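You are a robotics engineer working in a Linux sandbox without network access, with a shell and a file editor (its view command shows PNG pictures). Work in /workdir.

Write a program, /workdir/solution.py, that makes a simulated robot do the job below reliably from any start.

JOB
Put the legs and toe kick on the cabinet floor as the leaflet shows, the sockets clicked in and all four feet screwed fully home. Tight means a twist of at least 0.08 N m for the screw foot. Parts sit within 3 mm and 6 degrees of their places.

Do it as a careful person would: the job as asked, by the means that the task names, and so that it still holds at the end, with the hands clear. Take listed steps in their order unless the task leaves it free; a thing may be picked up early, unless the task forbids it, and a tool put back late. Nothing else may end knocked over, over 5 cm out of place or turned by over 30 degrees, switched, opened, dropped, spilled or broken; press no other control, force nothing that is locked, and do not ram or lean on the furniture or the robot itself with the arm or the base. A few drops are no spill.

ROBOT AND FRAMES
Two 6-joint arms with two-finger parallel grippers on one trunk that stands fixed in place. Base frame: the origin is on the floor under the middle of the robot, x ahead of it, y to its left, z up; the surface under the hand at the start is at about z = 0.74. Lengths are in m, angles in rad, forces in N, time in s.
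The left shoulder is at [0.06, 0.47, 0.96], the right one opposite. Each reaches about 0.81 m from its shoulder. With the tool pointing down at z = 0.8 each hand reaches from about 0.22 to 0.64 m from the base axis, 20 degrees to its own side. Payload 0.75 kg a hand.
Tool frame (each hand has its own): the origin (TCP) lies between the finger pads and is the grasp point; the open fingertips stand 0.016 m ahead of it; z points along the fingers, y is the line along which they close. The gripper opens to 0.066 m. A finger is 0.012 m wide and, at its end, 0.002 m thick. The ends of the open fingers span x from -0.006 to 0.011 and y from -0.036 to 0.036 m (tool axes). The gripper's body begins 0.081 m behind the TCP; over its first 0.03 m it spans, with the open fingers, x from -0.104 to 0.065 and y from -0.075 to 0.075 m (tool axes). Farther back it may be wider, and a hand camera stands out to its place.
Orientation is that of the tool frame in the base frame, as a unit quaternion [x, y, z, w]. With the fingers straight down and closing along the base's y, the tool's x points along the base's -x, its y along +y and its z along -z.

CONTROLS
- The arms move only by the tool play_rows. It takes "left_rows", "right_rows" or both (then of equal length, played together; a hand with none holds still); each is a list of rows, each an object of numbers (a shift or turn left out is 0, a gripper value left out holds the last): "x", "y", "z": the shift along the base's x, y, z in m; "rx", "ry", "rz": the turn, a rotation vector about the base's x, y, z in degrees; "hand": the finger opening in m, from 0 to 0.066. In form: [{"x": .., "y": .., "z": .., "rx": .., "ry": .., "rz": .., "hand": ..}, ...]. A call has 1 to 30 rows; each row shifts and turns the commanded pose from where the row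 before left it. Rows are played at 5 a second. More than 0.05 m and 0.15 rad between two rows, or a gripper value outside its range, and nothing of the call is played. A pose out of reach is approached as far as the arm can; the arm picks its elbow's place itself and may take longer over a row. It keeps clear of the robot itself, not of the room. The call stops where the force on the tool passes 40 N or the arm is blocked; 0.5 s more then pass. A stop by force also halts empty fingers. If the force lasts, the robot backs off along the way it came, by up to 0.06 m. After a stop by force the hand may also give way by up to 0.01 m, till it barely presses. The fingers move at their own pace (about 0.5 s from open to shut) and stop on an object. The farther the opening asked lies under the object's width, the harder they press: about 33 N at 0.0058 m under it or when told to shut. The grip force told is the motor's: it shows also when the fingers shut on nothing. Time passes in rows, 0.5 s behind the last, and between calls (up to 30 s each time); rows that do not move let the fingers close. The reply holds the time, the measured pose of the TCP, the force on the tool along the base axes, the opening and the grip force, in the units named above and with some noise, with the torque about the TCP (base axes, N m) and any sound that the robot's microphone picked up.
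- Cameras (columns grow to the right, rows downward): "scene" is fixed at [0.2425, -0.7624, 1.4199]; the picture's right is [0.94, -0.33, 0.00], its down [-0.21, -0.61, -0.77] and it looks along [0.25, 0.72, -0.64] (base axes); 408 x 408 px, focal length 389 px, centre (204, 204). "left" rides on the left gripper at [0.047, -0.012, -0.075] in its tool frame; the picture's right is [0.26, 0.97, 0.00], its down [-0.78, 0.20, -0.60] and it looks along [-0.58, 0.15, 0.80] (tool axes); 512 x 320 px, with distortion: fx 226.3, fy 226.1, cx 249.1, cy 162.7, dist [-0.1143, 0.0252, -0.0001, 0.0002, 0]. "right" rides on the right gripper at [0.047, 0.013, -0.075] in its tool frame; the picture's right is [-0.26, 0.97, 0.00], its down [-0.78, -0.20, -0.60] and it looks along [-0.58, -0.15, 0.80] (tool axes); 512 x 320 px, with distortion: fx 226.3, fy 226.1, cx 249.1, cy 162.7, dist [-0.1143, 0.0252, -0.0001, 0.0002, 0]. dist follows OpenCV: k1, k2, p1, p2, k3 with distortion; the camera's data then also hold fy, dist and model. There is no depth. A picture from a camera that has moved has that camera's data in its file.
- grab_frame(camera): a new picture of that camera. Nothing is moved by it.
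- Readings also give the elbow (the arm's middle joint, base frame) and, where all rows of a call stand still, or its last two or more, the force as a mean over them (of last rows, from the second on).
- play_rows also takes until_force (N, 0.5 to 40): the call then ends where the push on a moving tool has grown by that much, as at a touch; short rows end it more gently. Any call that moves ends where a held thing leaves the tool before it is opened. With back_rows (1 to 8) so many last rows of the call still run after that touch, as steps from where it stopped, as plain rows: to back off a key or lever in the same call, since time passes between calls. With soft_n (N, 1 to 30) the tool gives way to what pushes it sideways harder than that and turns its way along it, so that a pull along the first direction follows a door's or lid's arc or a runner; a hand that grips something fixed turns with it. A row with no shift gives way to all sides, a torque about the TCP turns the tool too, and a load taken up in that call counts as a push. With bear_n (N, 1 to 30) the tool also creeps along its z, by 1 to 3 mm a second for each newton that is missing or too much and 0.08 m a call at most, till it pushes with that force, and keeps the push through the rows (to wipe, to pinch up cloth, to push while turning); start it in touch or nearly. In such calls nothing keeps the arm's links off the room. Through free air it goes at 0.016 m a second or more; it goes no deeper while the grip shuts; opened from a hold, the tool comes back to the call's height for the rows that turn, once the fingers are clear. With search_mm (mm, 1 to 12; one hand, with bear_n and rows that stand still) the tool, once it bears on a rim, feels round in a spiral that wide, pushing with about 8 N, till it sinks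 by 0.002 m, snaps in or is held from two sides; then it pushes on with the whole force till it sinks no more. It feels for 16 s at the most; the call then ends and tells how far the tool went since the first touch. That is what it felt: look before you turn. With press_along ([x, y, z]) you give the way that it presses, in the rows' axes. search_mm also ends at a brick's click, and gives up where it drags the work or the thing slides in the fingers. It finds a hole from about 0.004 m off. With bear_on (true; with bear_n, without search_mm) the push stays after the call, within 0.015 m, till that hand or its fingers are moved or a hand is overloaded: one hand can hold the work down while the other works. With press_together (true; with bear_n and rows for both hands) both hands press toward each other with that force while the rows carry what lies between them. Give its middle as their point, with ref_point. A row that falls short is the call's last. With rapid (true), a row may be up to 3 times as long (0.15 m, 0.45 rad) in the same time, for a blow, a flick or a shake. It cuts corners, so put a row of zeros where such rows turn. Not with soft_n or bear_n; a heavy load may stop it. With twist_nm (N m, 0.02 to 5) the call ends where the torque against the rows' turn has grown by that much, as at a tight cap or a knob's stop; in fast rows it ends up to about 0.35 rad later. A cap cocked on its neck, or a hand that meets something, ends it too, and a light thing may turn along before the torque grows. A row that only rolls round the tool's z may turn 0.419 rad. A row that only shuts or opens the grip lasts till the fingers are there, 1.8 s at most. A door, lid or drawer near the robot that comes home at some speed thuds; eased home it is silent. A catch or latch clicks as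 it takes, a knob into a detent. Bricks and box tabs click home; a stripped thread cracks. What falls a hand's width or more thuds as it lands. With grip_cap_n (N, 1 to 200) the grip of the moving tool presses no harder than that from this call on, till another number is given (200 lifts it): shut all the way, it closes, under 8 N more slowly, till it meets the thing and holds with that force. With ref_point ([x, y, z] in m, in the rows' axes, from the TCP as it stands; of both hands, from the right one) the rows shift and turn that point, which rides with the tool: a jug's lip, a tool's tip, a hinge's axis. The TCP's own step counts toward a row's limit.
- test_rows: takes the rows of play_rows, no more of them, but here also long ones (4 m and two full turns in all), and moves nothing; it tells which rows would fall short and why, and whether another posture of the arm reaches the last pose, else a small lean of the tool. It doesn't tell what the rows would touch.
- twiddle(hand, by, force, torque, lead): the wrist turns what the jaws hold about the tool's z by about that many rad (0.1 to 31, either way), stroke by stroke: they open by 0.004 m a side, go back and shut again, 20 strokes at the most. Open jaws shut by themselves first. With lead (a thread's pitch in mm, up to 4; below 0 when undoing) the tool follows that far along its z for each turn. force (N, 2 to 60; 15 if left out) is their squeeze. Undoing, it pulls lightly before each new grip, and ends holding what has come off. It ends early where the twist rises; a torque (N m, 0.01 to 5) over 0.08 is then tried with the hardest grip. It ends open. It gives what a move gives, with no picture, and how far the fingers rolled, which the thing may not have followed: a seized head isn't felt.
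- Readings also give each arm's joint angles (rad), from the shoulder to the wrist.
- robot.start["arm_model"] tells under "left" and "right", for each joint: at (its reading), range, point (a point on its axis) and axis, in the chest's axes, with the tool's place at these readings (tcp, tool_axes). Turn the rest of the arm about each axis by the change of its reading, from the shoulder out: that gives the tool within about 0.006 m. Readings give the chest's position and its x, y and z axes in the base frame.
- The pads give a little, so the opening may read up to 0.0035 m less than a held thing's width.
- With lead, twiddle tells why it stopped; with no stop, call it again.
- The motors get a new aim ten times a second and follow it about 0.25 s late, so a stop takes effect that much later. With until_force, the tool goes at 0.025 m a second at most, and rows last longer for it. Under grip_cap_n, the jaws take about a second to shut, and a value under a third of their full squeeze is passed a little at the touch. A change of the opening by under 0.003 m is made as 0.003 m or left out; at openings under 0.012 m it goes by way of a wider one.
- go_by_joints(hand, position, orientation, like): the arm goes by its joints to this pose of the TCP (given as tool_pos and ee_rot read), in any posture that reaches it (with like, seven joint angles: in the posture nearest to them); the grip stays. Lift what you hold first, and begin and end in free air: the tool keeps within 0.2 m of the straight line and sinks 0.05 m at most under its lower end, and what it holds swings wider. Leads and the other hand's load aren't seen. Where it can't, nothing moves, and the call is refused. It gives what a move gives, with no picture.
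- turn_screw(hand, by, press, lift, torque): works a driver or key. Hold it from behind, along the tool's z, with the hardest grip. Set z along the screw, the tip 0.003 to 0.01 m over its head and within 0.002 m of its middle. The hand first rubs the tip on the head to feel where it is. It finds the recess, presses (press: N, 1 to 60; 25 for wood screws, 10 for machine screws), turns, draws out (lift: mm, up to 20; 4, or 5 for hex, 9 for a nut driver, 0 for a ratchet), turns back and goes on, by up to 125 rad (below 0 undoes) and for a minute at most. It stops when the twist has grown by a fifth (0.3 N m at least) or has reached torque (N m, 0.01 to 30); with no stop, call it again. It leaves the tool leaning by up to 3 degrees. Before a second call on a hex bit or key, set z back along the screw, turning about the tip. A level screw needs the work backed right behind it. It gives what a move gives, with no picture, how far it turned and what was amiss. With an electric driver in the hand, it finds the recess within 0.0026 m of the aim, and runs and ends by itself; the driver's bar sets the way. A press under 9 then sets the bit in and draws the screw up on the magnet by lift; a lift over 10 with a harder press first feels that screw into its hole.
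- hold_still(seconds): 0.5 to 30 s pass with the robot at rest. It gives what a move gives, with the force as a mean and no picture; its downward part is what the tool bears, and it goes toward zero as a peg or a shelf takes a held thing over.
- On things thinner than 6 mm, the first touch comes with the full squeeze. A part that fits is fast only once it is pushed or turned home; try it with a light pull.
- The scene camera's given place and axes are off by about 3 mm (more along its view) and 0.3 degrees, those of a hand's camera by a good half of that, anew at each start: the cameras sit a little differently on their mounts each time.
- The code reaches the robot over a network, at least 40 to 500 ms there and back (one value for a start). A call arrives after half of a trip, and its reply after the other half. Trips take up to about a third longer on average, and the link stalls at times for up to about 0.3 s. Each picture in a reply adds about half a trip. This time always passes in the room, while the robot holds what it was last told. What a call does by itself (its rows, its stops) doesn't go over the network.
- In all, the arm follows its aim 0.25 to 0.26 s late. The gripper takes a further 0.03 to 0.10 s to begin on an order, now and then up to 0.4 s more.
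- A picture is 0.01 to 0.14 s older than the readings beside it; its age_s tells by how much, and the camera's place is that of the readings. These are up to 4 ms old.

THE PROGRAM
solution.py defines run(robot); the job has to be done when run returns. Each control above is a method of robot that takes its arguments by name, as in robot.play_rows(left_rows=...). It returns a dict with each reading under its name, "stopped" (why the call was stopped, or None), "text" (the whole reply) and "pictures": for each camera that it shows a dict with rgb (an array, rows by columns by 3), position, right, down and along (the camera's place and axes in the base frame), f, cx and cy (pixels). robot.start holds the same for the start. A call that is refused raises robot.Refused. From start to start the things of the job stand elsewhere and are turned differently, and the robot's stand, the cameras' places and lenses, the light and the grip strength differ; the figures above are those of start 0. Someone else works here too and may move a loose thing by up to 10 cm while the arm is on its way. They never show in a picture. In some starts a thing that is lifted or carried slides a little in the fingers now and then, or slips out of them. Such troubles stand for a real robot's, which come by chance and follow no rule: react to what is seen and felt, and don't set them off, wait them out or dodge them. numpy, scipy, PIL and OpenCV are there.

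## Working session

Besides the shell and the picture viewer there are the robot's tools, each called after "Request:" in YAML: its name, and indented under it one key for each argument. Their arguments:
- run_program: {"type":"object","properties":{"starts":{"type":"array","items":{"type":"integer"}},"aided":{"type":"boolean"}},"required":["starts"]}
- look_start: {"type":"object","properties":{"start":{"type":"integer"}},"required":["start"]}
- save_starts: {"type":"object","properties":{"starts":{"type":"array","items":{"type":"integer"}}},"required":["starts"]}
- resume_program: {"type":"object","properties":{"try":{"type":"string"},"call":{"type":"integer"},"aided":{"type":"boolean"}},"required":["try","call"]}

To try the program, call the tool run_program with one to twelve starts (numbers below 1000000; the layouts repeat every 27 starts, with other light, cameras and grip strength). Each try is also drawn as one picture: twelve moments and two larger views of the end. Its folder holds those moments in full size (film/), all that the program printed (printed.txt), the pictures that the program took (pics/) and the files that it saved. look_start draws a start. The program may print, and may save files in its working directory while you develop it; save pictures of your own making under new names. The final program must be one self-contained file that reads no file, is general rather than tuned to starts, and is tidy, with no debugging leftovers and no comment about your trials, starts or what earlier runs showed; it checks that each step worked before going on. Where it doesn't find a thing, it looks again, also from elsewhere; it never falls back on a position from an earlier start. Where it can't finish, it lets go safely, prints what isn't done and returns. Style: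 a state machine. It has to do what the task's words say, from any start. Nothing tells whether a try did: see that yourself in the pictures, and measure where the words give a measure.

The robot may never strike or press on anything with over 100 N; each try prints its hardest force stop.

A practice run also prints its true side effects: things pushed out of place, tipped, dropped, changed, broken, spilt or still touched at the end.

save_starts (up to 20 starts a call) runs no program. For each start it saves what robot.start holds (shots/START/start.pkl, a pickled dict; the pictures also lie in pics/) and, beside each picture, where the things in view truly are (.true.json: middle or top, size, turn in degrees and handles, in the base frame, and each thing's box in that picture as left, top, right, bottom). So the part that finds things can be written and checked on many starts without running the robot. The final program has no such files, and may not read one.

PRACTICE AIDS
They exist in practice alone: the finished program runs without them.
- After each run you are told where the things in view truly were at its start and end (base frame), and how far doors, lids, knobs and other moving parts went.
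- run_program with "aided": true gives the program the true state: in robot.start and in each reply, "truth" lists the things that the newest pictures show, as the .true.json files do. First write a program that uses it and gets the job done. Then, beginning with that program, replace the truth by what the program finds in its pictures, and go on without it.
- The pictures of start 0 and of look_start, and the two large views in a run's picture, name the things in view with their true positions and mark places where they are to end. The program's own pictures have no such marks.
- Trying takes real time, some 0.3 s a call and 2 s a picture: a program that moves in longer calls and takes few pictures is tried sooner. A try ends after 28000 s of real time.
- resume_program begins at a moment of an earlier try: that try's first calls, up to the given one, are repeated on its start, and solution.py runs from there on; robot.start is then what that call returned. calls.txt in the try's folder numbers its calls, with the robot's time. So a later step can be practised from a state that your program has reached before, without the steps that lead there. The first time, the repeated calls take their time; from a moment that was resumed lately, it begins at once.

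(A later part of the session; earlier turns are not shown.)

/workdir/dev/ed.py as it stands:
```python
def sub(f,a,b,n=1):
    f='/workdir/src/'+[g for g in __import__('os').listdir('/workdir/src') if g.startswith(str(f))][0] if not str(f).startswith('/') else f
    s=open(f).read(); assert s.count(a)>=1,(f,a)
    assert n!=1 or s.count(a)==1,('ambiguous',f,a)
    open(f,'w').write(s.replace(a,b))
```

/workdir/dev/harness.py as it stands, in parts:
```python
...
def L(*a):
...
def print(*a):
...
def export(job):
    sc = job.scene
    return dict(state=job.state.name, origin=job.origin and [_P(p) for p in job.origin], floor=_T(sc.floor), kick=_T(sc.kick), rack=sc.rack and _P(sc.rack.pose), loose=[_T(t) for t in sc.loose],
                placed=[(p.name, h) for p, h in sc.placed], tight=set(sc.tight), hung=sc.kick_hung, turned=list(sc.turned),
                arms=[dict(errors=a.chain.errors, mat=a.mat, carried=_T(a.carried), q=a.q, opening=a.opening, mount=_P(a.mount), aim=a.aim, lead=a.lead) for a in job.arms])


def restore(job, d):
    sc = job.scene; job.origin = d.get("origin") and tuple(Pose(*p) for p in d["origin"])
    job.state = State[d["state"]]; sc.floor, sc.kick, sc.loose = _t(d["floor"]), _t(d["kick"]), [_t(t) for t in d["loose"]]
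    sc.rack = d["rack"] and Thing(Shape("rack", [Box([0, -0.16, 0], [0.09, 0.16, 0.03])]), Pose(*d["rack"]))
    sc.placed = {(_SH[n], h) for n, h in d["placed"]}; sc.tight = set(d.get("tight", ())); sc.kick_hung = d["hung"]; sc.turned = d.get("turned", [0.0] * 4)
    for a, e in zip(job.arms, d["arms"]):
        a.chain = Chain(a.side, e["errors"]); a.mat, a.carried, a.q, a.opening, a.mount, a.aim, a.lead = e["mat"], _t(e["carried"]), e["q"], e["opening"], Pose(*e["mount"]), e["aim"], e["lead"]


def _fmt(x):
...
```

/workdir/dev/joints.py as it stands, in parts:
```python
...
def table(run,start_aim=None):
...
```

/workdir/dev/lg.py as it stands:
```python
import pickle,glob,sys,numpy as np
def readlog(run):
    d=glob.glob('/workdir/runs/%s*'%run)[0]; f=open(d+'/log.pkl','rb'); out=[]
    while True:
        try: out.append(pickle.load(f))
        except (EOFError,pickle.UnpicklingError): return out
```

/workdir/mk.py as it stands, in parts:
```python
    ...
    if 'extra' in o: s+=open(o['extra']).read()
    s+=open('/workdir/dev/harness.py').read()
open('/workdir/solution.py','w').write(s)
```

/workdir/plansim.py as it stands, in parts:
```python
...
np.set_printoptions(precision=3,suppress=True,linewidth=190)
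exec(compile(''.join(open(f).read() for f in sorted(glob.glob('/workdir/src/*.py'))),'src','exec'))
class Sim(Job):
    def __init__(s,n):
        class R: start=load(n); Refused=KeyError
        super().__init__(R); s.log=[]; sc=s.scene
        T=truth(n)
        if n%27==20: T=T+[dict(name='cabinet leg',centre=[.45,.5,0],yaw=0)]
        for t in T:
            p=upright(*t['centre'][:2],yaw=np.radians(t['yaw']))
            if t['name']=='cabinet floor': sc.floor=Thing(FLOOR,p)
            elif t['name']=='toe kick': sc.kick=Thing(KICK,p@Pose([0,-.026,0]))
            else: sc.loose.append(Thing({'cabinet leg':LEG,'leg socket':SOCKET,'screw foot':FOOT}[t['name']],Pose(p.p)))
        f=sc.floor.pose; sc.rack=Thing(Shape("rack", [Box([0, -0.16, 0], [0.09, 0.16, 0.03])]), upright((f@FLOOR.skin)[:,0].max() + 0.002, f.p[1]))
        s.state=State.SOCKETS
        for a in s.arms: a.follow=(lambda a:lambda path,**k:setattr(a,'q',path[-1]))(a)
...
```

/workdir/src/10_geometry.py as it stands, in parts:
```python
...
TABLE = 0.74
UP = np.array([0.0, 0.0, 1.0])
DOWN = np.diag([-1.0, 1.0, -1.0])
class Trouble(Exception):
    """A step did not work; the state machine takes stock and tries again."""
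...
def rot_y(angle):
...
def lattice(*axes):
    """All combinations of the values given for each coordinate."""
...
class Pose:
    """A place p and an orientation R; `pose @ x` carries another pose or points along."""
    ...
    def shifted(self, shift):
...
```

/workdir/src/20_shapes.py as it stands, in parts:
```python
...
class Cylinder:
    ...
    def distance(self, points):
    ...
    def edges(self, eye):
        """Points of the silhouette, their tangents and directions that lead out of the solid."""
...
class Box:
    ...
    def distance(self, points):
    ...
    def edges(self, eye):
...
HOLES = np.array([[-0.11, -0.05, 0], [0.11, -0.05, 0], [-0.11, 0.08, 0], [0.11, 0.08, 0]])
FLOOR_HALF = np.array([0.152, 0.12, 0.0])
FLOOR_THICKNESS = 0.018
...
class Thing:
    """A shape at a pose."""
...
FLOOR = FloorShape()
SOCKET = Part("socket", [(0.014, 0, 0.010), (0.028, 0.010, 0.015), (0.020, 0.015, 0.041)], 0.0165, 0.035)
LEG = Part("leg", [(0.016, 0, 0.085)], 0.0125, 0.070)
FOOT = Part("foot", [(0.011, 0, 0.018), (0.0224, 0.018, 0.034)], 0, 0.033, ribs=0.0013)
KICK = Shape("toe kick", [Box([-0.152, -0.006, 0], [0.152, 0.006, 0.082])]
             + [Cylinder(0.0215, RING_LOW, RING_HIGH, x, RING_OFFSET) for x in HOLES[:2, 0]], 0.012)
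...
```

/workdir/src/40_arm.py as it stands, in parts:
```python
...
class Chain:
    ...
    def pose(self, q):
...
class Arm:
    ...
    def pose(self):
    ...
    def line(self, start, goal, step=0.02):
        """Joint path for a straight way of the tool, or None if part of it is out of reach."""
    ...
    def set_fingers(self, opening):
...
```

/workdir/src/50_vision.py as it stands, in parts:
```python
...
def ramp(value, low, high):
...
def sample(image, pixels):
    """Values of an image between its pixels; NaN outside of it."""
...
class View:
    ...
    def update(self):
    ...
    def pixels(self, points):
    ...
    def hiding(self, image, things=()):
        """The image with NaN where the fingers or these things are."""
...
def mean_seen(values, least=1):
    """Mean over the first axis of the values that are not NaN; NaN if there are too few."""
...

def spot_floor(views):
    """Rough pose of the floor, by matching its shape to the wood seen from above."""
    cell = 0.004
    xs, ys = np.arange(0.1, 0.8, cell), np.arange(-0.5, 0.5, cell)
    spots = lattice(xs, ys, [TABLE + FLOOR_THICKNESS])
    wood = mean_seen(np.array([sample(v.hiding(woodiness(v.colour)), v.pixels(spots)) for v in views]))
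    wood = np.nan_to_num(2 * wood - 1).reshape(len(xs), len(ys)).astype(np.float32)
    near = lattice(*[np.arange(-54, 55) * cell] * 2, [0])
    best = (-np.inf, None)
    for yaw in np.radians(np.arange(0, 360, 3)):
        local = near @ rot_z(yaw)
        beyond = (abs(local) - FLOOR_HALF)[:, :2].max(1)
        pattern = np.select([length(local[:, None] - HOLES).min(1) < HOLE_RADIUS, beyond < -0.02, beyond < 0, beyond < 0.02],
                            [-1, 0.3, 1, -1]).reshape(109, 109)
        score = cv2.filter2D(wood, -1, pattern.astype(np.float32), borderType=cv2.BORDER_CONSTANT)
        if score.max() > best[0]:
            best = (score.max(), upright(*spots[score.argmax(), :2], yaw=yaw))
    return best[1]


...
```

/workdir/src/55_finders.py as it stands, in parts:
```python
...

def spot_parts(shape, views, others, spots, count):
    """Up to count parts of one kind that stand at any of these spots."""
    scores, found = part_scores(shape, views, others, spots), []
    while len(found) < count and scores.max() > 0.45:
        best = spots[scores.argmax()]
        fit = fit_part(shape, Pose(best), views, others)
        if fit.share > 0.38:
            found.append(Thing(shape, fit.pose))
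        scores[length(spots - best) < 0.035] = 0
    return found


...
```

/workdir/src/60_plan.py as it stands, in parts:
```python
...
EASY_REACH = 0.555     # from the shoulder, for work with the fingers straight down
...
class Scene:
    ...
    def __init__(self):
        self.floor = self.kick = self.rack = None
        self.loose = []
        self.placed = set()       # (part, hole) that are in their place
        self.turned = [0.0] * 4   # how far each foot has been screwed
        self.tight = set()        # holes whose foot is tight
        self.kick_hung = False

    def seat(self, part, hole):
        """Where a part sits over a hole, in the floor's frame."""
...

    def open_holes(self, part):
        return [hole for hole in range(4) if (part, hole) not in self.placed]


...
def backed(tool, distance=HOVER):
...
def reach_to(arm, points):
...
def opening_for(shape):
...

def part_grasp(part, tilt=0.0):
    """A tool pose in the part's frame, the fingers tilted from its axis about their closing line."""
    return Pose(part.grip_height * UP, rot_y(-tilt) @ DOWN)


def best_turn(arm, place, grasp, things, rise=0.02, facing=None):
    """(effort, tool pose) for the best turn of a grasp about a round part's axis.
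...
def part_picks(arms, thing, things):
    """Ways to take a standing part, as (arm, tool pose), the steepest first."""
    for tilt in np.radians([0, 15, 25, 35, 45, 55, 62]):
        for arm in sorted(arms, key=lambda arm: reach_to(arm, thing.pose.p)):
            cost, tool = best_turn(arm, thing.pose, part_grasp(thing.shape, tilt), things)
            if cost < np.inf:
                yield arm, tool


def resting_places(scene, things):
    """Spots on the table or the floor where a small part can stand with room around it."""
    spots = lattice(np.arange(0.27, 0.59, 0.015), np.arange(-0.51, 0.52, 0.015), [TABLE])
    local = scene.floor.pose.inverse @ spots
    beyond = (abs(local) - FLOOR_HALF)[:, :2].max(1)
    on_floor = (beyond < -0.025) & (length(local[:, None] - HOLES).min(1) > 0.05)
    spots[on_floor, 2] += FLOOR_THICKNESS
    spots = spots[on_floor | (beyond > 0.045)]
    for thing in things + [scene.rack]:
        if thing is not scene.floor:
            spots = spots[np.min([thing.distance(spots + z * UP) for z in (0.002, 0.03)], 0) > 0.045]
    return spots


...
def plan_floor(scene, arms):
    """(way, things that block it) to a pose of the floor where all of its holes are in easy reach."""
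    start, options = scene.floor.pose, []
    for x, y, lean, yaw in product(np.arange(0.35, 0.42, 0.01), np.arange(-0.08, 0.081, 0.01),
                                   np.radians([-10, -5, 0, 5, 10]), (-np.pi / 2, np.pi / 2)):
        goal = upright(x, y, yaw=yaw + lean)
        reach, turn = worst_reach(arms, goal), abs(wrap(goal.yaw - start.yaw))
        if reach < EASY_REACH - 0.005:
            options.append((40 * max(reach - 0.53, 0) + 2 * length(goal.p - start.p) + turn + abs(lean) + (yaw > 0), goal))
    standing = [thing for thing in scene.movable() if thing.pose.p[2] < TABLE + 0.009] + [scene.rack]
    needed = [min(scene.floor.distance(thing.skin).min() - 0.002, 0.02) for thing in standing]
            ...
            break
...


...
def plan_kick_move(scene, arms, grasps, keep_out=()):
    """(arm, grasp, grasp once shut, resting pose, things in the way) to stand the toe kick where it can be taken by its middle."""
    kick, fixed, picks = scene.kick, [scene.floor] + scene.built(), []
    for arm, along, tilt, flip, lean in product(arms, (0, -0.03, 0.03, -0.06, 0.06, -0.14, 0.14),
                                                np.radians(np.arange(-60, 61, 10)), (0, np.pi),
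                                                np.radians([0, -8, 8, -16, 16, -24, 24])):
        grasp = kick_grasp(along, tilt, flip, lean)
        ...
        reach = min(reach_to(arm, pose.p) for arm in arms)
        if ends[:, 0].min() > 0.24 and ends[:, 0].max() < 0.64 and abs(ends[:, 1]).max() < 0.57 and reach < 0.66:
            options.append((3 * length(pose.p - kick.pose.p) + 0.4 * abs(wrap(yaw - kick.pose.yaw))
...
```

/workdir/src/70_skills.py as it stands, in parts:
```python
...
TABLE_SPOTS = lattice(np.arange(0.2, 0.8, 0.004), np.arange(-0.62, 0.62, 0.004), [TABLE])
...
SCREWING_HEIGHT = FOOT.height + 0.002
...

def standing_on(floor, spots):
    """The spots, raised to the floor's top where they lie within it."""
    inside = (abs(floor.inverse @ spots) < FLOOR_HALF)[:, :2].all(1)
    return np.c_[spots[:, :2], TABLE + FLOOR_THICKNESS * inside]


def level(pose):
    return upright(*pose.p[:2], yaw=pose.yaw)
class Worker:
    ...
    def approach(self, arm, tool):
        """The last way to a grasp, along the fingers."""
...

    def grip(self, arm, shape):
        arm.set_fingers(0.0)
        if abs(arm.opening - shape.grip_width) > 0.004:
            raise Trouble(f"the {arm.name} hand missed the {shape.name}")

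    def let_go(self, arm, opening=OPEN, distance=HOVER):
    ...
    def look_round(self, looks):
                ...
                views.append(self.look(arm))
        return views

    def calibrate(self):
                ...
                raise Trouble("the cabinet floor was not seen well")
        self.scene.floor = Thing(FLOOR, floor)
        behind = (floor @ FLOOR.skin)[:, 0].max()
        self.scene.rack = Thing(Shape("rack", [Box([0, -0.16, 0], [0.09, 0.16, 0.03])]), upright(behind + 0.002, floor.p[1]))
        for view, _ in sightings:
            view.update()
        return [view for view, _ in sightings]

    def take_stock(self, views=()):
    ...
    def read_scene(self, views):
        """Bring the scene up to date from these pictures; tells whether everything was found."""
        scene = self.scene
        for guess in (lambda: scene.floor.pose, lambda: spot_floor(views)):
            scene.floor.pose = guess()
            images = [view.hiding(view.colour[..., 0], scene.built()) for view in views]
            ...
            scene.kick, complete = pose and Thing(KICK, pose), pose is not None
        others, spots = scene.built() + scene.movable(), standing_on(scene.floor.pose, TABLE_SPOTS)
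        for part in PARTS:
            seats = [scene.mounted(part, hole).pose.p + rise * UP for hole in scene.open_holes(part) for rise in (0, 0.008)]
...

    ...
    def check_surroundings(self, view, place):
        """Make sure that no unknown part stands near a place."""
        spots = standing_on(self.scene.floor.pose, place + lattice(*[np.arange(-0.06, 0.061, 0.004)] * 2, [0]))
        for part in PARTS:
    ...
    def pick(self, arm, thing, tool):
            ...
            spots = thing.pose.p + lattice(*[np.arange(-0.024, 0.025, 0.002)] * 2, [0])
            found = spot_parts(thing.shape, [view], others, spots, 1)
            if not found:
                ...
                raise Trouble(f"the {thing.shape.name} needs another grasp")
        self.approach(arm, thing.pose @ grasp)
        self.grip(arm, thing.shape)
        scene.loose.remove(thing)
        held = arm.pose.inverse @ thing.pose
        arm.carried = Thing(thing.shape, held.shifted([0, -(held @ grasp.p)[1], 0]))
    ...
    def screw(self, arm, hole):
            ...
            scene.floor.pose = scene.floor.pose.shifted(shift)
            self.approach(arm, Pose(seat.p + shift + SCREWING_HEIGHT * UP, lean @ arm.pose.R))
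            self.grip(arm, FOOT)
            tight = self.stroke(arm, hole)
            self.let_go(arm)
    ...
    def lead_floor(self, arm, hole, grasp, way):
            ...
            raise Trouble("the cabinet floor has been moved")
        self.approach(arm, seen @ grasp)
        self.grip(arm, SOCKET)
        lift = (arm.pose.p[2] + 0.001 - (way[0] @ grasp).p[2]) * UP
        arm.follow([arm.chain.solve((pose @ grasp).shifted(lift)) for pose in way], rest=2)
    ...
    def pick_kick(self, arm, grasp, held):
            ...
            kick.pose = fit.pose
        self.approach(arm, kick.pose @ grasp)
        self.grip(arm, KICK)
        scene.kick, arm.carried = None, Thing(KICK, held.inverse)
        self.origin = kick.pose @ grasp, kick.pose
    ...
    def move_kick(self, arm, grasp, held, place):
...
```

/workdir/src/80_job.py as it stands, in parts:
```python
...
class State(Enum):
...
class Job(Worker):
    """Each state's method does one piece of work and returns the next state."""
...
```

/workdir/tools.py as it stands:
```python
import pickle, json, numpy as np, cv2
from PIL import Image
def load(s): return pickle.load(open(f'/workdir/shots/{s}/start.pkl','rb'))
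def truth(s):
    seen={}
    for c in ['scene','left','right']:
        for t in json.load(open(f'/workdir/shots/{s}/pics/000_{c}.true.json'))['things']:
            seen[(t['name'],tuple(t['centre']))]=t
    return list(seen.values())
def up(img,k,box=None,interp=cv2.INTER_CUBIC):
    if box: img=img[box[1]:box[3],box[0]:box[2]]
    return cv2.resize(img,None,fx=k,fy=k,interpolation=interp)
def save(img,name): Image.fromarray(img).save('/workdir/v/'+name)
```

```bash
cd /workdir; cat > /tmp/e.py <<'E'
exec(open('/workdir/dev/ed.py').read())
sub(20,'0.0165, 0.035)','0.0165, 0.040)')
sub(55,'''def spot_floor(views):''','''def matness(colour):
    green = colour[..., 1:2] + 0.01
    return ramp(-abs(colour / green - 1).max(-1), -0.1, -0.05) * ramp(green[..., 0], 0.4, 0.55)


def spot_table(views):
    """A box for the table, whose edges are those of its mat."""
    xs, ys = np.arange(0.15, 0.6, 0.003), np.arange(-0.7, 0.7, 0.003)
    spots = lattice(xs, ys, [TABLE])
    mat = mean_seen(np.array([sample(v.hiding(matness(v.colour)), v.pixels(spots)) for v in views])).reshape(len(xs), -1)
    rows = mean_seen(mat.T[abs(ys) < 0.5]) > 0.3
    columns = mean_seen(mat[rows]) > 0.6
    if not columns.any():
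        raise Trouble("the table is not seen")
    return Box([xs[rows].min(), ys[columns].min(), 0], [1, ys[columns].max(), 2])


def spot_floor(views):''')
sub(55,'''def spot_parts(shape, views, others, spots, count):''','''def spot_parts(shape, views, others, spots, count, least=0.45):''')
sub(55,"scores.max() > 0.45:","scores.max() > least:")
sub(60,"self.floor = self.kick = self.rack = None","self.table = self.rack = self.floor = self.kick = None")
sub(60,'''    def open_holes(self, part):''','''    def within_table(self, points):
        """How far points are from the table's edges."""
        return -self.table.distance(points)

    def open_holes(self, part):''')
sub(60,'''np.arange(0.27, 0.59, 0.015), np.arange(-0.51, 0.52, 0.015), [TABLE])
''','''np.arange(0.24, 0.59, 0.015), np.arange(-0.51, 0.52, 0.015), [TABLE])
    spots = spots[scene.within_table(spots) > 0.045]
''')
sub(60,'''def part_grasp(part, tilt=0.0):
    """A tool pose in the part's frame, the fingers tilted from its axis about their closing line."""
    return Pose(part.grip_height * UP, rot_y(-tilt) @ DOWN)
''','''def part_grasp(part, tilt=0.0, tips=False):
    """A tool pose in the part's frame, the fingers tilted from its axis about their closing line.

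    Taking the part's top with the very tips gains a little reach.
    """
    grasp = Pose(part.grip_height * UP, rot_y(-tilt) @ DOWN)
    return backed(Pose((part.height - 0.008) * UP, grasp.R), 0.01) if tips else grasp
''')
sub(60,'''    for tilt in np.radians([0, 15, 25, 35, 45, 55, 62]):
        for arm in sorted(arms, key=lambda arm: reach_to(arm, thing.pose.p)):
            cost, tool = best_turn(arm, thing.pose, part_grasp(thing.shape, tilt), things)
''','''    for tips, tilt in product((False, True), np.radians([0, 15, 25, 35, 45, 52, 58])):
        for arm in sorted(arms, key=lambda arm: reach_to(arm, thing.pose.p)):
            cost, tool = best_turn(arm, thing.pose, part_grasp(thing.shape, tilt, tips), things)
''')
sub(60,"np.arange(0.35, 0.42, 0.01), np.arange(-0.08","np.arange(0.35, 0.42, 0.005), np.arange(-0.08")
sub(60,"        if reach < EASY_REACH - 0.005:","        if reach < EASY_REACH - 0.005 and scene.within_table(goal @ HOLES).min() > 0.025:")
sub(60,"np.radians([0, -8, 8, -16, 16, -24, 24])","np.radians([0, -8, 8, -16, 16, -24, 24, -32, 32, -40, 40])")
sub(60,"(0, -0.03, 0.03, -0.06, 0.06, -0.14, 0.14)","(0, -0.03, 0.03, -0.06, 0.06, -0.1, 0.1, -0.14, 0.14)")
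sub(60,"if ends[:, 0].min() > 0.24 and ends[:, 0].max() < 0.64 and abs(ends[:, 1]).max() < 0.57 and reach < 0.66:","if scene.within_table(ends).min() > 0.02 and ends[:, 0].max() < 0.64 and reach < 0.66:")
sub(70,'''        self.scene.floor = Thing(FLOOR, floor)
''','''        views = [view for view, _ in sightings]
        for view in views:
            view.update()
        self.scene.floor = Thing(FLOOR, floor)
''')
sub(70,'''        for view, _ in sightings:
            view.update()
        return [view for view, _ in sightings]
''','''        return views
''')
sub(70,'''        scene = self.scene
        for guess in (lambda''','''        scene = self.scene
        scene.table = scene.table or spot_table(views)
        for guess in (lambda''')
sub(70,"standing_on(scene.floor.pose, TABLE_SPOTS)\n","scene.supports(TABLE_SPOTS)\n")
sub(70,"standing_on(self.scene.floor.pose, place + lattice(*[np.arange(-0.06, 0.061, 0.004)] * 2, [0]))","self.scene.supports(place + lattice(*[np.arange(-0.06, 0.061, 0.004)] * 2, [0]))")
sub(70,'''def standing_on(floor, spots):
    """The spots, raised to the floor's top where they lie within it."""
    inside = (abs(floor.inverse @ spots) < FLOOR_HALF)[:, :2].all(1)
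    return np.c_[spots[:, :2], TABLE + FLOOR_THICKNESS * inside]


''','')
sub(60,'''    def open_holes(self, part):''','''    def supports(self, spots):
        """Where things can stand: those spots that lie over the floor or the table, at the height of these."""
        on_floor = (abs(self.floor.pose.inverse @ spots) < FLOOR_HALF)[:, :2].all(1)
        return np.c_[spots[:, :2], TABLE + FLOOR_THICKNESS * on_floor][on_floor | (self.within_table(spots) > 0)]

    def open_holes(self, part):''')
sub(70,"found = spot_parts(thing.shape, [view], others, spots, 1)","found = spot_parts(thing.shape, [view], others, spots, 1, least=0.2)")
sub(70,'''        self.approach(arm, thing.pose @ grasp)
        self.grip(arm, thing.shape)
        scene.loose.remove(thing)
''','''        self.check_surroundings(view, thing.pose.p)
        self.grip(arm, thing.shape, thing.pose @ grasp)
        scene.loose.remove(thing)
''')
sub(70,'''    def grip(self, arm, shape):
        arm.set_fingers(0.0)
        if abs(arm.opening - shape.grip_width) > 0.004:
            raise Trouble(f"the {arm.name} hand missed the {shape.name}")
''','''    def grip(self, arm, shape, tool):
        """Go to a grasp and shut the fingers; if they catch on something wider, try a little higher."""
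        for rise in (0, 0.004):
            self.approach(arm, tool.shifted(rise * UP))
            arm.set_fingers(0.0)
            if abs(arm.opening - shape.grip_width) < 0.004:
                return
            if arm.opening < shape.grip_width:
                break
            arm.set_fingers(opening_for(shape))
        raise Trouble(f"the {arm.name} hand missed the {shape.name}")
''')
sub(70,'''            self.approach(arm, Pose(seat.p + shift + SCREWING_HEIGHT * UP, lean @ arm.pose.R))
            self.grip(arm, FOOT)
''','''            self.grip(arm, FOOT, Pose(seat.p + shift + SCREWING_HEIGHT * UP, lean @ arm.pose.R))
''')
sub(70,'''        self.approach(arm, seen @ grasp)
        self.grip(arm, SOCKET)
''','''        self.grip(arm, SOCKET, seen @ grasp)
''')
sub(70,'''        self.approach(arm, kick.pose @ grasp)
        self.grip(arm, KICK)
''','''        self.grip(arm, KICK, kick.pose @ grasp)
''')
sub('/workdir/dev/harness.py','return dict(state=job.state.name,','return dict(state=job.state.name, table=sc.table and (sc.table.middle-sc.table.half,sc.table.middle+sc.table.half),')
sub('/workdir/dev/harness.py','    sc = job.scene; job.origin','    sc = job.scene; sc.table = Box(*(d.get("table") or ([.25,-.6,0],[1,.6,2]))); job.origin')
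sub('/workdir/plansim.py',"        s.state=State.SOCKETS","        s.state=State.SOCKETS; e=json.load(open('/workdir/dev/edges.json'))[str(n%27)]-.003; sc.table=Box([e,-.62,0],[1,.52,2])")
E
python /tmp/e.py; python -c "
import pickle; m=pickle.load(open('/workdir/shots/0/start.pkl','rb'))['arm_model']['left']; print(m)" | cut -c1-1500; (python plansim.py $(seq 0 13) > /tmp/p1.txt & python plansim.py $(seq 14 26) > /tmp/p2.txt; wait); cat /tmp/p1.txt /tmp/p2.txt
```

```text
{'at': [0.70791, 0.12758, 0.0, 1.44059, -0.00052, 1.58371, 0.70633], 'range': [[-3.05433, 3.05433], [-1.81514, 1.22173], [0.0, 0.0], [0.03491, 3.10669], [-3.05433, 3.05433], [-1.8326, 2.19911], [-3.05433, 3.05433]], 'point': [[0.06, 0.47, -0.0481], [0.06, 0.47, 0.0], [0.06, 0.47, 0.0], [0.1339, 0.4068, 0.29], [0.2858, 0.2767, 0.2905], [0.3618, 0.2117, 0.2908], [0.361, 0.2124, 0.1861]], 'axis': [[0.0, 0.0, -1.0], [0.6502, 0.7597, 0.0], [0.0, 0.0, 0.0], [0.6502, 0.7597, 0.0], [-0.7597, 0.6502, -0.0027], [0.6502, 0.7597, 0.0005], [0.0074, -0.007, 0.9999]], 'slides': [False, False, False, False, False, False, False], 'tcp': [0.3604, 0.2131, 0.0911], 'tool_axes': [[-1.0, 0.0008, 0.0067], [0.0008, 1.0, 0.007], [-0.0067, 0.007, -1.0]]}
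0 9s Ls.2 Ls.0 Ls15>(32,-1) Rs.1 Ls>(32,2) Rs.3 Ll.0 Ll.2 Rl.3 Rl35>(48,-19) Rl.1 LKICK[s60 t-39 l-18 camup]>(57,36,75) LKICK[s0 t0 l0 ]HUNG Rf.3 Rf.1 Rf25>(39,6) Lf.0 Rf25>(39,6) Lf.2
1 11s Ls.2 Ls.0 Ls15>(32,-3) Rs.1 RFLOOR(36,0,-90) Ls>(27,-1) Rs.3 Rl.1 Ll.2 Rl15>(38,-7) Rl.3 Ll35>(30,3) Ll.0 LKICK[s-60 t39 l6 camup]>(49,33,-90) LKICK[s0 t0 l0 ]HUNG Rf.3 Rf.1 Rf>(33,0) Lf.0 Rf>(33,0) Lf.2
2 6s Ls.0 Ls>(27,-1) Rs.1 Ls>(27,-1) Rs.3 LFLOOR(36,0,-90) Ls.2 Rl.3 Ll25>(38,8) Ll.2 Ll45>(30,3) Ll.0 Rl15>(30,-3) Rl.1 RKICK[s60 t-29 l13 camup]>(55,-21,-75) RKICK[s0 t0 l0 ]HUNG Rf.3 Rf.1 Rf>(33,0) Lf.0 Rf15>(33,0) Lf.2
3 10s Ls.2 Ls.0 Ls>(32,-1) Rs.1 RFLOOR(36,0,-90) Ls>(27,-1) Rs.3 Rl.3 Rl.1 Ll.2 Ll.0 LKICK[s-60 t39 l6 camup]>(49,33,-90) LKICK[s0 t0 l0 ]HUNG Rf.3 Rf.1 Rf>(33,0) Lf.0 Rf>(33,0) Lf.2
KICK: the toe kick cannot be brought into reach
4 9s Ls.2 Ls15>(33,-6) Rs.0 Rl>(51,-24) LFLOOR(36,-4,-79) Ls>(27,-1) Rs.1 Ls>(27,-1) Rs.3 Ll.2 Rl.3 Ll.0 Rl25>(35,-6) Rl.1 FAIL
5 10s Ls.0 Ls>(33,0) Rs.1 LFLOOR(36,0,-90) Ls.2 Ls>(27,-1) Rs.3 Rl.3 Ll.2 Ll.0 Rl.1 LKICK[s-60 t39 l6 camup]>(52,30,-90) LKICK[s0 t0 l0 ]HUNG Rf.1 Rf.3 Rf15>(33,3) Lf.0 Rf>(33,0) Lf.2
6 7s Ls.0 Ls15>(31,-3) Rs.1 Ls15>(32,-3) Rs.3 LFLOOR(35,-1,-90) Ls.2 Rl.3 Rl.1 Ll25>(48,20) Ll.2 Ll25>(27,2) Ll.0 RKICK[s60 t-39 l0 camup]>(46,-33,-90) RKICK[s0 t0 l0 ]HUNG Rf.3 Rf.1 Rf15>(32,2) Lf.0 Rf>(32,-1) Lf.2
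7 5s Rs15>(39,-9) Rs.0 Ls35>(38,-12) Rs.1 Ls35>(38,-12) Rs.3 Ll15>(48,20) Ll>(51,26) RFLOOR(35,-2,-90) Ls.2 Ll.2 Ll.0 Rl.3 Rl.1 RKICK[s0 t-29 l0 camup]HUNG Rf.1 Rf.3 Rf15>(32,0) Lf.0 Rf>(32,-1) Lf.2
8 8s Ls.0 Ls>(27,-1) Rs.1 RFLOOR(35,2,-90) Ls.2 Ls>(27,-1) Rs.3 Rl.3 Ll.2 Ll.0 Rl15>(27,-1) Rl.1 LKICK[s30 t-39 l-18 camup]>(55,21,90) LKICK[s0 t0 l0 ]HUNG Rf.3 Rf.1 Rf>(32,2) Lf.0 Rf>(32,2) Lf.2
9 7s Ls.0 Ls15>(33,-4) Rs.1 Ls15>(33,-4) Rs.3 LFLOOR(35,-5,-85) Ls.2 Ll.2 Rl.3 Ll.0 Rl.1 RKICK[s60 t-39 l0 camup]>(51,-39,-90) RKICK[s0 t0 l0 ]HUNG Rf.1 Rf.3 Rf>(35,0) Lf.0 Rf>(35,0) Lf.2
10 6s Ls.0 Ls15>(27,-1) Rs.1 Rl>(50,-24) RFLOOR(36,0,-90) Ls.2 Ls>(27,-1) Rs.3 Rl.3 Ll.2 Ll.0 Rl35>(30,-3) Rl.1 LKICK[s-60 t29 l20 camup]>(52,18,-90) LKICK[s0 t0 l0 ]HUNG Rf.3 Rf.1 Rf>(33,0) Lf.0 Rf>(33,0) Lf.2
11 7s Ls.0 Ls35>(33,-4) Rs.1 Ls15>(33,-4) Rs.3 LFLOOR(36,0,-90) Ls.2 Ll.2 Rl.3 Rl.1 RKICK[s60 t-39 l0 camup]>(45,-30,-45) Rl45>(27,2) Ll.0 RKICK[s0 t0 l0 ]HUNG Rf.1 Rf.3 Rf>(33,0) Lf.0 Rf>(33,0) Lf.2
12 7s Ls.0 Ls.2 Ls15>(32,-3) Rs.1 RFLOOR(36,0,-90) Ls>(27,-1) Rs.3 Ll.2 Rl.3 Ll.0 Ll15>(27,-1) Rl.1 RKICK[s60 t-39 l0 camup]>(58,-33,-90) RKICK[s0 t0 l0 ]HUNG Rf.3 Rf.1 Rf>(33,0) Lf.0 Rf>(33,0) Lf.2
13 10s Ls.0 Ls.2 Ls15>(27,-4) Rs.1 LFLOOR(35,5,-100) Ls>(30,3) Rs.3 Rl.3 Ll.0 Rl.1 Ll15>(39,9) Ll.2 LKICK[s-60 t39 l0 camup]>(49,36,-90) LKICK[s0 t0 l0 ]HUNG Rf.3 Rf.1 Rf>(34,0) Lf.0 Rf>(34,0) Lf.2
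14 8s Ls.0 Ls15>(33,-4) Rs.1 Ls15>(33,-4) Rs.3 RFLOOR(36,0,-90) Ls.2 Rl.3 Ll.2 Rl.1 Ll25>(30,3) Ll.0 RKICK[s60 t-39 l6 camup]>(52,-36,-90) RKICK[s0 t0 l0 ]HUNG Rf.3 Rf.1 Rf>(33,0) Lf.0 Rf15>(33,0) Lf.2
15 6s Ls.0 Ls15>(27,-1) Rs.1 Ls15>(27,-1) Rs.3 RFLOOR(35,-1,-90) Ls.2 Ll.2 Rl.3 Ll.0 Rl.1 RKICK[s60 t-29 l13 ]>(51,-15,-90) RKICK[s0 t0 l0 ]HUNG Rf.3 Rf.1 Rf25>(32,2) Lf.0 Rf>(32,-1) Lf.2
16 6s Ls.0 Ls15>(35,-6) Rs.1 Ls15>(35,-6) Rs.3 LFLOOR(35,-6,-80) Ls.2 Ll.2 Rl.3 Ll.0 Rl35>(34,-6) Rl.1 RKICK[s60 t-39 l0 camup]>(49,-36,-90) RKICK[s0 t0 l0 ]HUNG Rf.1 Rf.3 Rf>(35,0) Lf.0 Rf>(35,0) Lf.2
KICK: the toe kick cannot be brought into reach
17 8s Ls.0 Ls35>(27,-1) Rs.1 LFLOOR(35,-3,-90) Ls.2 Ls>(27,-1) Rs.3 Ll.2 Ll.0 Rl.3 Rl.1 FAIL
18 6s Ls.0 Ls15>(34,-6) Rs.1 Ls15>(35,-6) Rs.3 LFLOOR(35,-3,-85) Ls.2 Ll.2 Rl.3 Ll.0 Rl15>(35,-6) Rl.1 LKICK[s0 t0 l24 ]>(55,21,-105) LKICK[s0 t0 l0 ]HUNG Rf.1 Rf.3 Rf>(32,0) Lf.0 Rf>(33,0) Lf.2
19 9s Ls.0 Ls>(30,-3) Rs.1 Ls>(30,-3) Rs.3 Ll>(47,18) LFLOOR(35,-2,-90) Ls.2 Ll.2 Rl.1 Rl.3 Ll15>(27,2) Ll.0 RKICK[s60 t-39 l0 camup]>(34,-36,-75) RKICK[s0 t0 l0 ]HUNG Rf.3 Rf.1 Rf>(32,0) Lf.0 Rf>(32,-1) Lf.2
20 5s Ls.0 Ls15>(33,-4) Rs.1 Ls25>(33,-4) Rs.3 LFLOOR(35,-1,-90) Ls.2 Ll.2 Rl.1 Rl.3 Ll.0 RKICK[s60 t-39 l0 camup]>(48,-33,-90) RKICK[s0 t0 l0 ]HUNG Rf.3 Rf.1 Rf>(32,2) Lf.0 Rf>(32,-1) Lf.2
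21 5s Ls.0 Ls.2 Ls>(27,-1) Rs.1 Ls>(27,-1) Rs.3 Ll.2 Rl.1 Rl.3 Ll.0 RKICK[s-60 t29 l-20 camup]>(58,-33,90) RKICK[s0 t0 l0 ]HUNG Rf.3 Rf.1 Rf15>(32,2) Lf.0 Rf>(32,0) Lf.2
22 6s Ls.0 Ls>(33,0) Rs.1 Ls>(33,0) Rs.3 RFLOOR(36,0,-90) Ls.2 Ll.0 Ll.2 Rl.3 Rl.1 RKICK[s60 t-39 l0 camup]>(52,-36,-90) RKICK[s0 t0 l0 ]HUNG Rf.1 Rf.3 Rf>(33,0) Lf.0 Rf>(33,0) Lf.2
23 10s Ls.0 Ls>(32,-1) Rs.1 Ls>(32,-1) Rs.3 RFLOOR(36,0,-90) Ls.2 Rl.3 Ll.2 Ll15>(30,3) Ll.0 Rl15>(30,-3) Rl.1 LKICK[s-60 t39 l6 camup]>(51,30,-90) LKICK[s0 t0 l0 ]HUNG Rf.3 Rf.1 Rf15>(33,3) Lf.0 Rf>(33,0) Lf.2
LEGS: no leg can be reached
24 2s Ls.0 Ls.2 Ls>(33,0) Rs.1 LFLOOR(36,0,-90) Ls>(27,-1) Rs.3 Ll.2 Rl.3 Rl.1 FAIL
25 9s Ls.2 Ls15>(35,-6) Rs.0 LFLOOR(36,-4,-80) Ls>(27,-1) Rs.1 Ls>(27,-1) Rs.3 Ll.2 Rl.3 Rl15>(35,-6) Rl.1 Ll15>(27,-1) Ll.0 RKICK[s60 t-39 l6 camup]>(42,-36,-90) RKICK[s0 t0 l0 ]HUNG Rf.1 Rf.3 Rf>(35,0) Lf.0 Rf>(34,0) Lf.2
KICK: the toe kick cannot be brought into reach
26 7s Ls.0 Ls15>(32,-3) Rs.1 Ls15>(31,-3) Rs.3 LFLOOR(35,-5,-80) Ls35>(36,6) Ls.2 Ll.0 Ll.2 Rl.3 Rl.1 FAILTraceback (most recent call last):
  File "/tmp/e.py", line 3, in <module>
    sub(55,'''def spot_floor(views):''','''def matness(colour):
    ~~~^^^^^^^^^^^^^^^^^^^^^^^^^^^^^^^^^^^^^^^^^^^^^^^^^^^^^^^^
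        green = colour[..., 1:2] + 0.01
        ^^^^^^^^^^^^^^^^^^^^^^^^^^^^^^^
    ...<14 lines>...
    
    
    def spot_floor(views):''')
    ^^^^^^^^^^^^^^^^^^^^^^^^^^
  File "<string>", line 3, in sub
AssertionError: ('/workdir/src/55_finders.py', 'def spot_floor(views):')
```

```bash
cd /workdir; cat > dev/ed.py <<'E'
def sub(f,a,b,n=1):
    import glob
    fs=[f] if str(f).startswith('/') else [g for g in sorted(glob.glob('/workdir/src/*.py')) if a in open(g).read()]
    assert len(fs)==1,('files',fs,a)
    f=fs[0]; s=open(f).read(); assert s.count(a)>=1,(f,a)
    assert n!=1 or s.count(a)==1,('ambiguous',f,a)
    open(f,'w').write(s.replace(a,b))
E
sed -i "/0.0165, 0.035)/d" /tmp/e.py; python /tmp/e.py && python plansim.py 2 4 17 24 26 | cut -c1-250
```

```text
2 6s Ls.0 Ls15>(38,-4) Rs.1 Ls15>(38,-4) Rs.3 LFLOOR(38,0,-90) Ls.2 Rl.3 Ll25>(50,23) Ll.2 Ll45>(39,6) Ll.0 Rl15>(39,-6) Rl.1 RKICK[s60 t-29 l13 camup]>(57,-36,-90) RKICK[s0 t0 l0 ]HUNG Rf.3 Rf.1 Rf15>(36,3) Lf.0 Rf15>(36,3) Lf.2
4 8s Ls.2 Ls15>(33,-6) Rs.0 Rl>(51,-24) LFLOOR(36,-4,-79) Ls>(30,-3) Rs.1 Ls>(30,-3) Rs.3 Ll.2 Rl.3 Ll.0 Rl25>(35,-6) Rl.1 RKICK[s-30 t20 l-37 ]>(55,-21,90) RKICK[s0 t0 l0 ]HUNG Rf.3 Rf.1 Rf>(35,0) Lf.0 Rf>(35,0) Lf.2
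17 6s Ls.0 Ls35>(39,-9) Rs.1 Ll>(50,23) Ll>(53,29) LFLOOR(38,0,-90) Ls.2 Ls15>(36,-3) Rs.3 Ll.2 Rl.3 Ll.0 Rl.1 RKICK[s60 t-20 l37 camup]>(45,-33,-75) RKICK[s0 t0 l0 ]HUNG Rf.3 Rf.1 Rf15>(36,3) Lf.0 Rf15>(38,5) Lf.2
LEGS: no leg can be reached
24 2s Ls.0 Ls.2 Ls>(33,0) Rs.1 LFLOOR(36,0,-90) Ls>(30,-3) Rs.3 Ll.2 Rl.3 Rl.1 FAIL
KICK: the toe kick cannot be brought into reach
26 7s Ls.0 Ls15>(32,-3) Rs.1 Ls15>(31,-3) Rs.3 LFLOOR(35,-5,-80) Ls35>(36,6) Ls.2 Ll.0 Ll.2 Rl.3 Rl.1 FAIL
```

```bash
cd /workdir; mkdir -p exp; cat > exp/kick_only.py <<'E'
_cal = Job.on_calibrate
def _oc(self):
    _cal(self); return State.KICK
Job.on_calibrate = _oc
def _ok(self):
    plan = plan_kick_move(self.scene, self.arms, [])
    L('plan', _fmt(list(plan[:4])), _fmt(plan[4]))
    self.move_kick(*plan[:4])
    return State.DONE
Job.on_kick = _ok
E
python mk.py v "stop=job.troubles>0" extra=exp/kick_only.py
cat > dev/track.py <<'E'
"""track.py RUN name from to: true pose of a thing by call"""
import sys; sys.path[:0]=['/workdir/dev','/workdir']
from lg import *
import numpy as np
last=None
for name,n,k,r in readlog(sys.argv[1]):
    if int(sys.argv[3])<=n<=int(sys.argv[4]) and r.get('truth'):
        c=[(t['centre'],t['yaw'],t.get('tilt'),t['size']) for t in r['truth'] if sys.argv[2] in t['name']]
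        d=[x for x in c if last is None or x not in last]
        if d: print(n,*d)
        last=c
E
```

```text
(no output)
```

Request:
run_program:
  starts: [10,4,17]
  aided: true

```text
start 10: the program ran to its end; ended at 272 s after 92 calls; force stops 3, the hardest at 40 N; side effects: cl kick is still touched; picture: runs/034_start10/film.png
truly, at the start (base frame, m): cabinet floor middle [0.47, 0.07, 0.749], turned -90.0 degrees; cabinet leg middle [0.434, 0.349, 0.782], turned -16.0 degrees; cabinet leg middle [0.471, 0.282, 0.782], turned 128.0 degrees; cabinet leg middle [0.633, -0.119, 0.782], turned -73.0 degrees; cabinet leg middle [0.422, -0.114, 0.782], turned -98.0 degrees; toe kick middle [0.671, 0.07, 0.781], turned -90.0 degrees; leg socket middle [0.391, 0.474, 0.76], turned -40.0 degrees; leg socket middle [0.357, 0.352, 0.76], turned 138.0 degrees; leg socket middle [0.577, 0.418, 0.76], turned -14.0 degrees; leg socket middle [0.636, 0.292, 0.76], turned -29.0 degrees; screw foot middle [0.44, -0.197, 0.757], turned -136.0 degrees; screw foot middle [0.48, -0.388, 0.757], turned -76.0 degrees; screw foot middle [0.412, -0.314, 0.757], turned 98.0 degrees; screw foot middle [0.561, -0.266, 0.757], turned 170.0 degrees
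truly, at the end (base frame, m): cabinet floor middle [0.47, 0.07, 0.749], turned -90.0 degrees; cabinet leg middle [0.434, 0.349, 0.782], turned -16.0 degrees; cabinet leg middle [0.471, 0.282, 0.782], turned 128.0 degrees; cabinet leg middle [0.633, -0.119, 0.782], turned -73.0 degrees; cabinet leg middle [0.422, -0.114, 0.782], turned -98.0 degrees; toe kick middle [0.668, 0.064, 0.785], turned -90.0 degrees; leg socket middle [0.577, 0.418, 0.76], turned -14.0 degrees; leg socket middle [0.636, 0.292, 0.76], turned -29.0 degrees; screw foot middle [0.44, -0.197, 0.757], turned -136.0 degrees; screw foot middle [0.48, -0.388, 0.757], turned -76.0 degrees; screw foot middle [0.412, -0.314, 0.757], turned 98.0 degrees; screw foot middle [0.561, -0.266, 0.757], turned 170.0 degrees; leaflet middle [0.883, 0.055, 0.873], turned -88.0 degrees
KICK: the left arm is held up
troubles 1 calls 92

start 4: the program ran to its end; ended at 304 s after 97 calls; force stops 4, the hardest at 40 N; side effects: cl kick is still touched; picture: runs/034_start4/film.png
truly, at the start (base frame, m): cabinet floor middle [0.411, -0.057, 0.749], turned 4.0 degrees; cabinet leg middle [0.471, 0.178, 0.782], turned -131.0 degrees; cabinet leg middle [0.484, 0.243, 0.782], turned -170.0 degrees; cabinet leg middle [0.344, -0.248, 0.782], turned 98.0 degrees; cabinet leg middle [0.689, -0.353, 0.782], turned 166.0 degrees; toe kick middle [0.629, -0.038, 0.781], turned 92.0 degrees; leg socket middle [0.62, 0.177, 0.76], turned 66.0 degrees; leg socket middle [0.368, 0.321, 0.76], turned -92.0 degrees; leg socket middle [0.587, 0.421, 0.76], turned 137.0 degrees; leg socket middle [0.341, 0.226, 0.76], turned 145.0 degrees; screw foot middle [0.46, -0.286, 0.757], turned 143.0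 degrees; screw foot middle [0.282, -0.38, 0.757], turned -111.0 degrees; screw foot middle [0.592, -0.441, 0.757], turned 141.0 degrees; screw foot middle [0.388, -0.416, 0.757], turned 73.0 degrees
truly, at the end (base frame, m): cabinet floor middle [0.411, -0.057, 0.749], turned 4.0 degrees; cabinet leg middle [0.471, 0.178, 0.782], turned -131.0 degrees; cabinet leg middle [0.484, 0.243, 0.782], turned -170.0 degrees; cabinet leg middle [0.344, -0.248, 0.782], turned 98.0 degrees; cabinet leg middle [0.689, -0.353, 0.782], turned 166.0 degrees; toe kick middle [0.621, -0.053, 0.773], turned 94.0 degrees; leg socket middle [0.62, 0.177, 0.76], turned 66.0 degrees; leg socket middle [0.368, 0.321, 0.76], turned -92.0 degrees; leg socket middle [0.587, 0.421, 0.76], turned 137.0 degrees; leg socket middle [0.341, 0.226, 0.76], turned 145.0 degrees; screw foot middle [0.46, -0.286, 0.757], turned 143.0 degrees; screw foot middle [0.282, -0.38, 0.757], turned -111.0 degrees; screw foot middle [0.592, -0.441, 0.757], turned 141.0 degrees; screw foot middle [0.388, -0.416, 0.757], turned 73.0 degrees; leaflet middle [0.816, 0.006, 0.873], turned -79.0 degrees
KICK: the right arm is held up
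troubles 1 calls 97

start 17: the program ran to its end; ended at 325 s after 97 calls; force stops 1, the hardest at 40 N; side effects: none; picture: runs/034_start17/film.png
truly, at the start (base frame, m): cabinet floor middle [0.485, -0.049, 0.749], turned -91.0 degrees; cabinet leg middle [0.462, 0.164, 0.782], turned 18.0 degrees; cabinet leg middle [0.398, 0.169, 0.782], turned 21.0 degrees; cabinet leg middle [0.36, -0.461, 0.782], turned -175.0 degrees; cabinet leg middle [0.575, -0.341, 0.782], turned -122.0 degrees; toe kick middle [0.716, -0.093, 0.781], turned -83.0 degrees; leg socket middle [0.722, 0.288, 0.76], turned 101.0 degrees; leg socket middle [0.611, 0.384, 0.76], turned 167.0 degrees; leg socket middle [0.558, 0.209, 0.76], turned 95.0 degrees; leg socket middle [0.486, 0.405, 0.76], turned -153.0 degrees; screw foot middle [0.352, -0.331, 0.757], turned -109.0 degrees; screw foot middle [0.493, -0.295, 0.757], turned -175.0 degrees; screw foot middle [0.554, -0.47, 0.757], turned 0.0 degrees; screw foot middle [0.665, -0.45, 0.757], turned 24.0 degrees
truly, at the end (base frame, m): cabinet floor middle [0.485, -0.049, 0.749], turned -91.0 degrees; cabinet leg middle [0.462, 0.164, 0.782], turned 18.0 degrees; cabinet leg middle [0.398, 0.169, 0.782], turned 21.0 degrees; cabinet leg middle [0.36, -0.461, 0.782], turned -175.0 degrees; cabinet leg middle [0.575, -0.341, 0.782], turned -122.0 degrees; toe kick middle [0.366, -0.056, 0.781], turned -90.0 degrees; leg socket middle [0.722, 0.288, 0.76], turned 101.0 degrees; leg socket middle [0.611, 0.384, 0.76], turned 167.0 degrees; leg socket middle [0.558, 0.209, 0.76], turned 95.0 degrees; leg socket middle [0.486, 0.405, 0.76], turned -153.0 degrees; screw foot middle [0.352, -0.331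, 0.757], turned -109.0 degrees; screw foot middle [0.493, -0.295, 0.757], turned -175.0 degrees; screw foot middle [0.554, -0.47, 0.757], turned 0.0 degrees; screw foot middle [0.665, -0.45, 0.757], turned 24.0 degrees
troubles 0 calls 97
```

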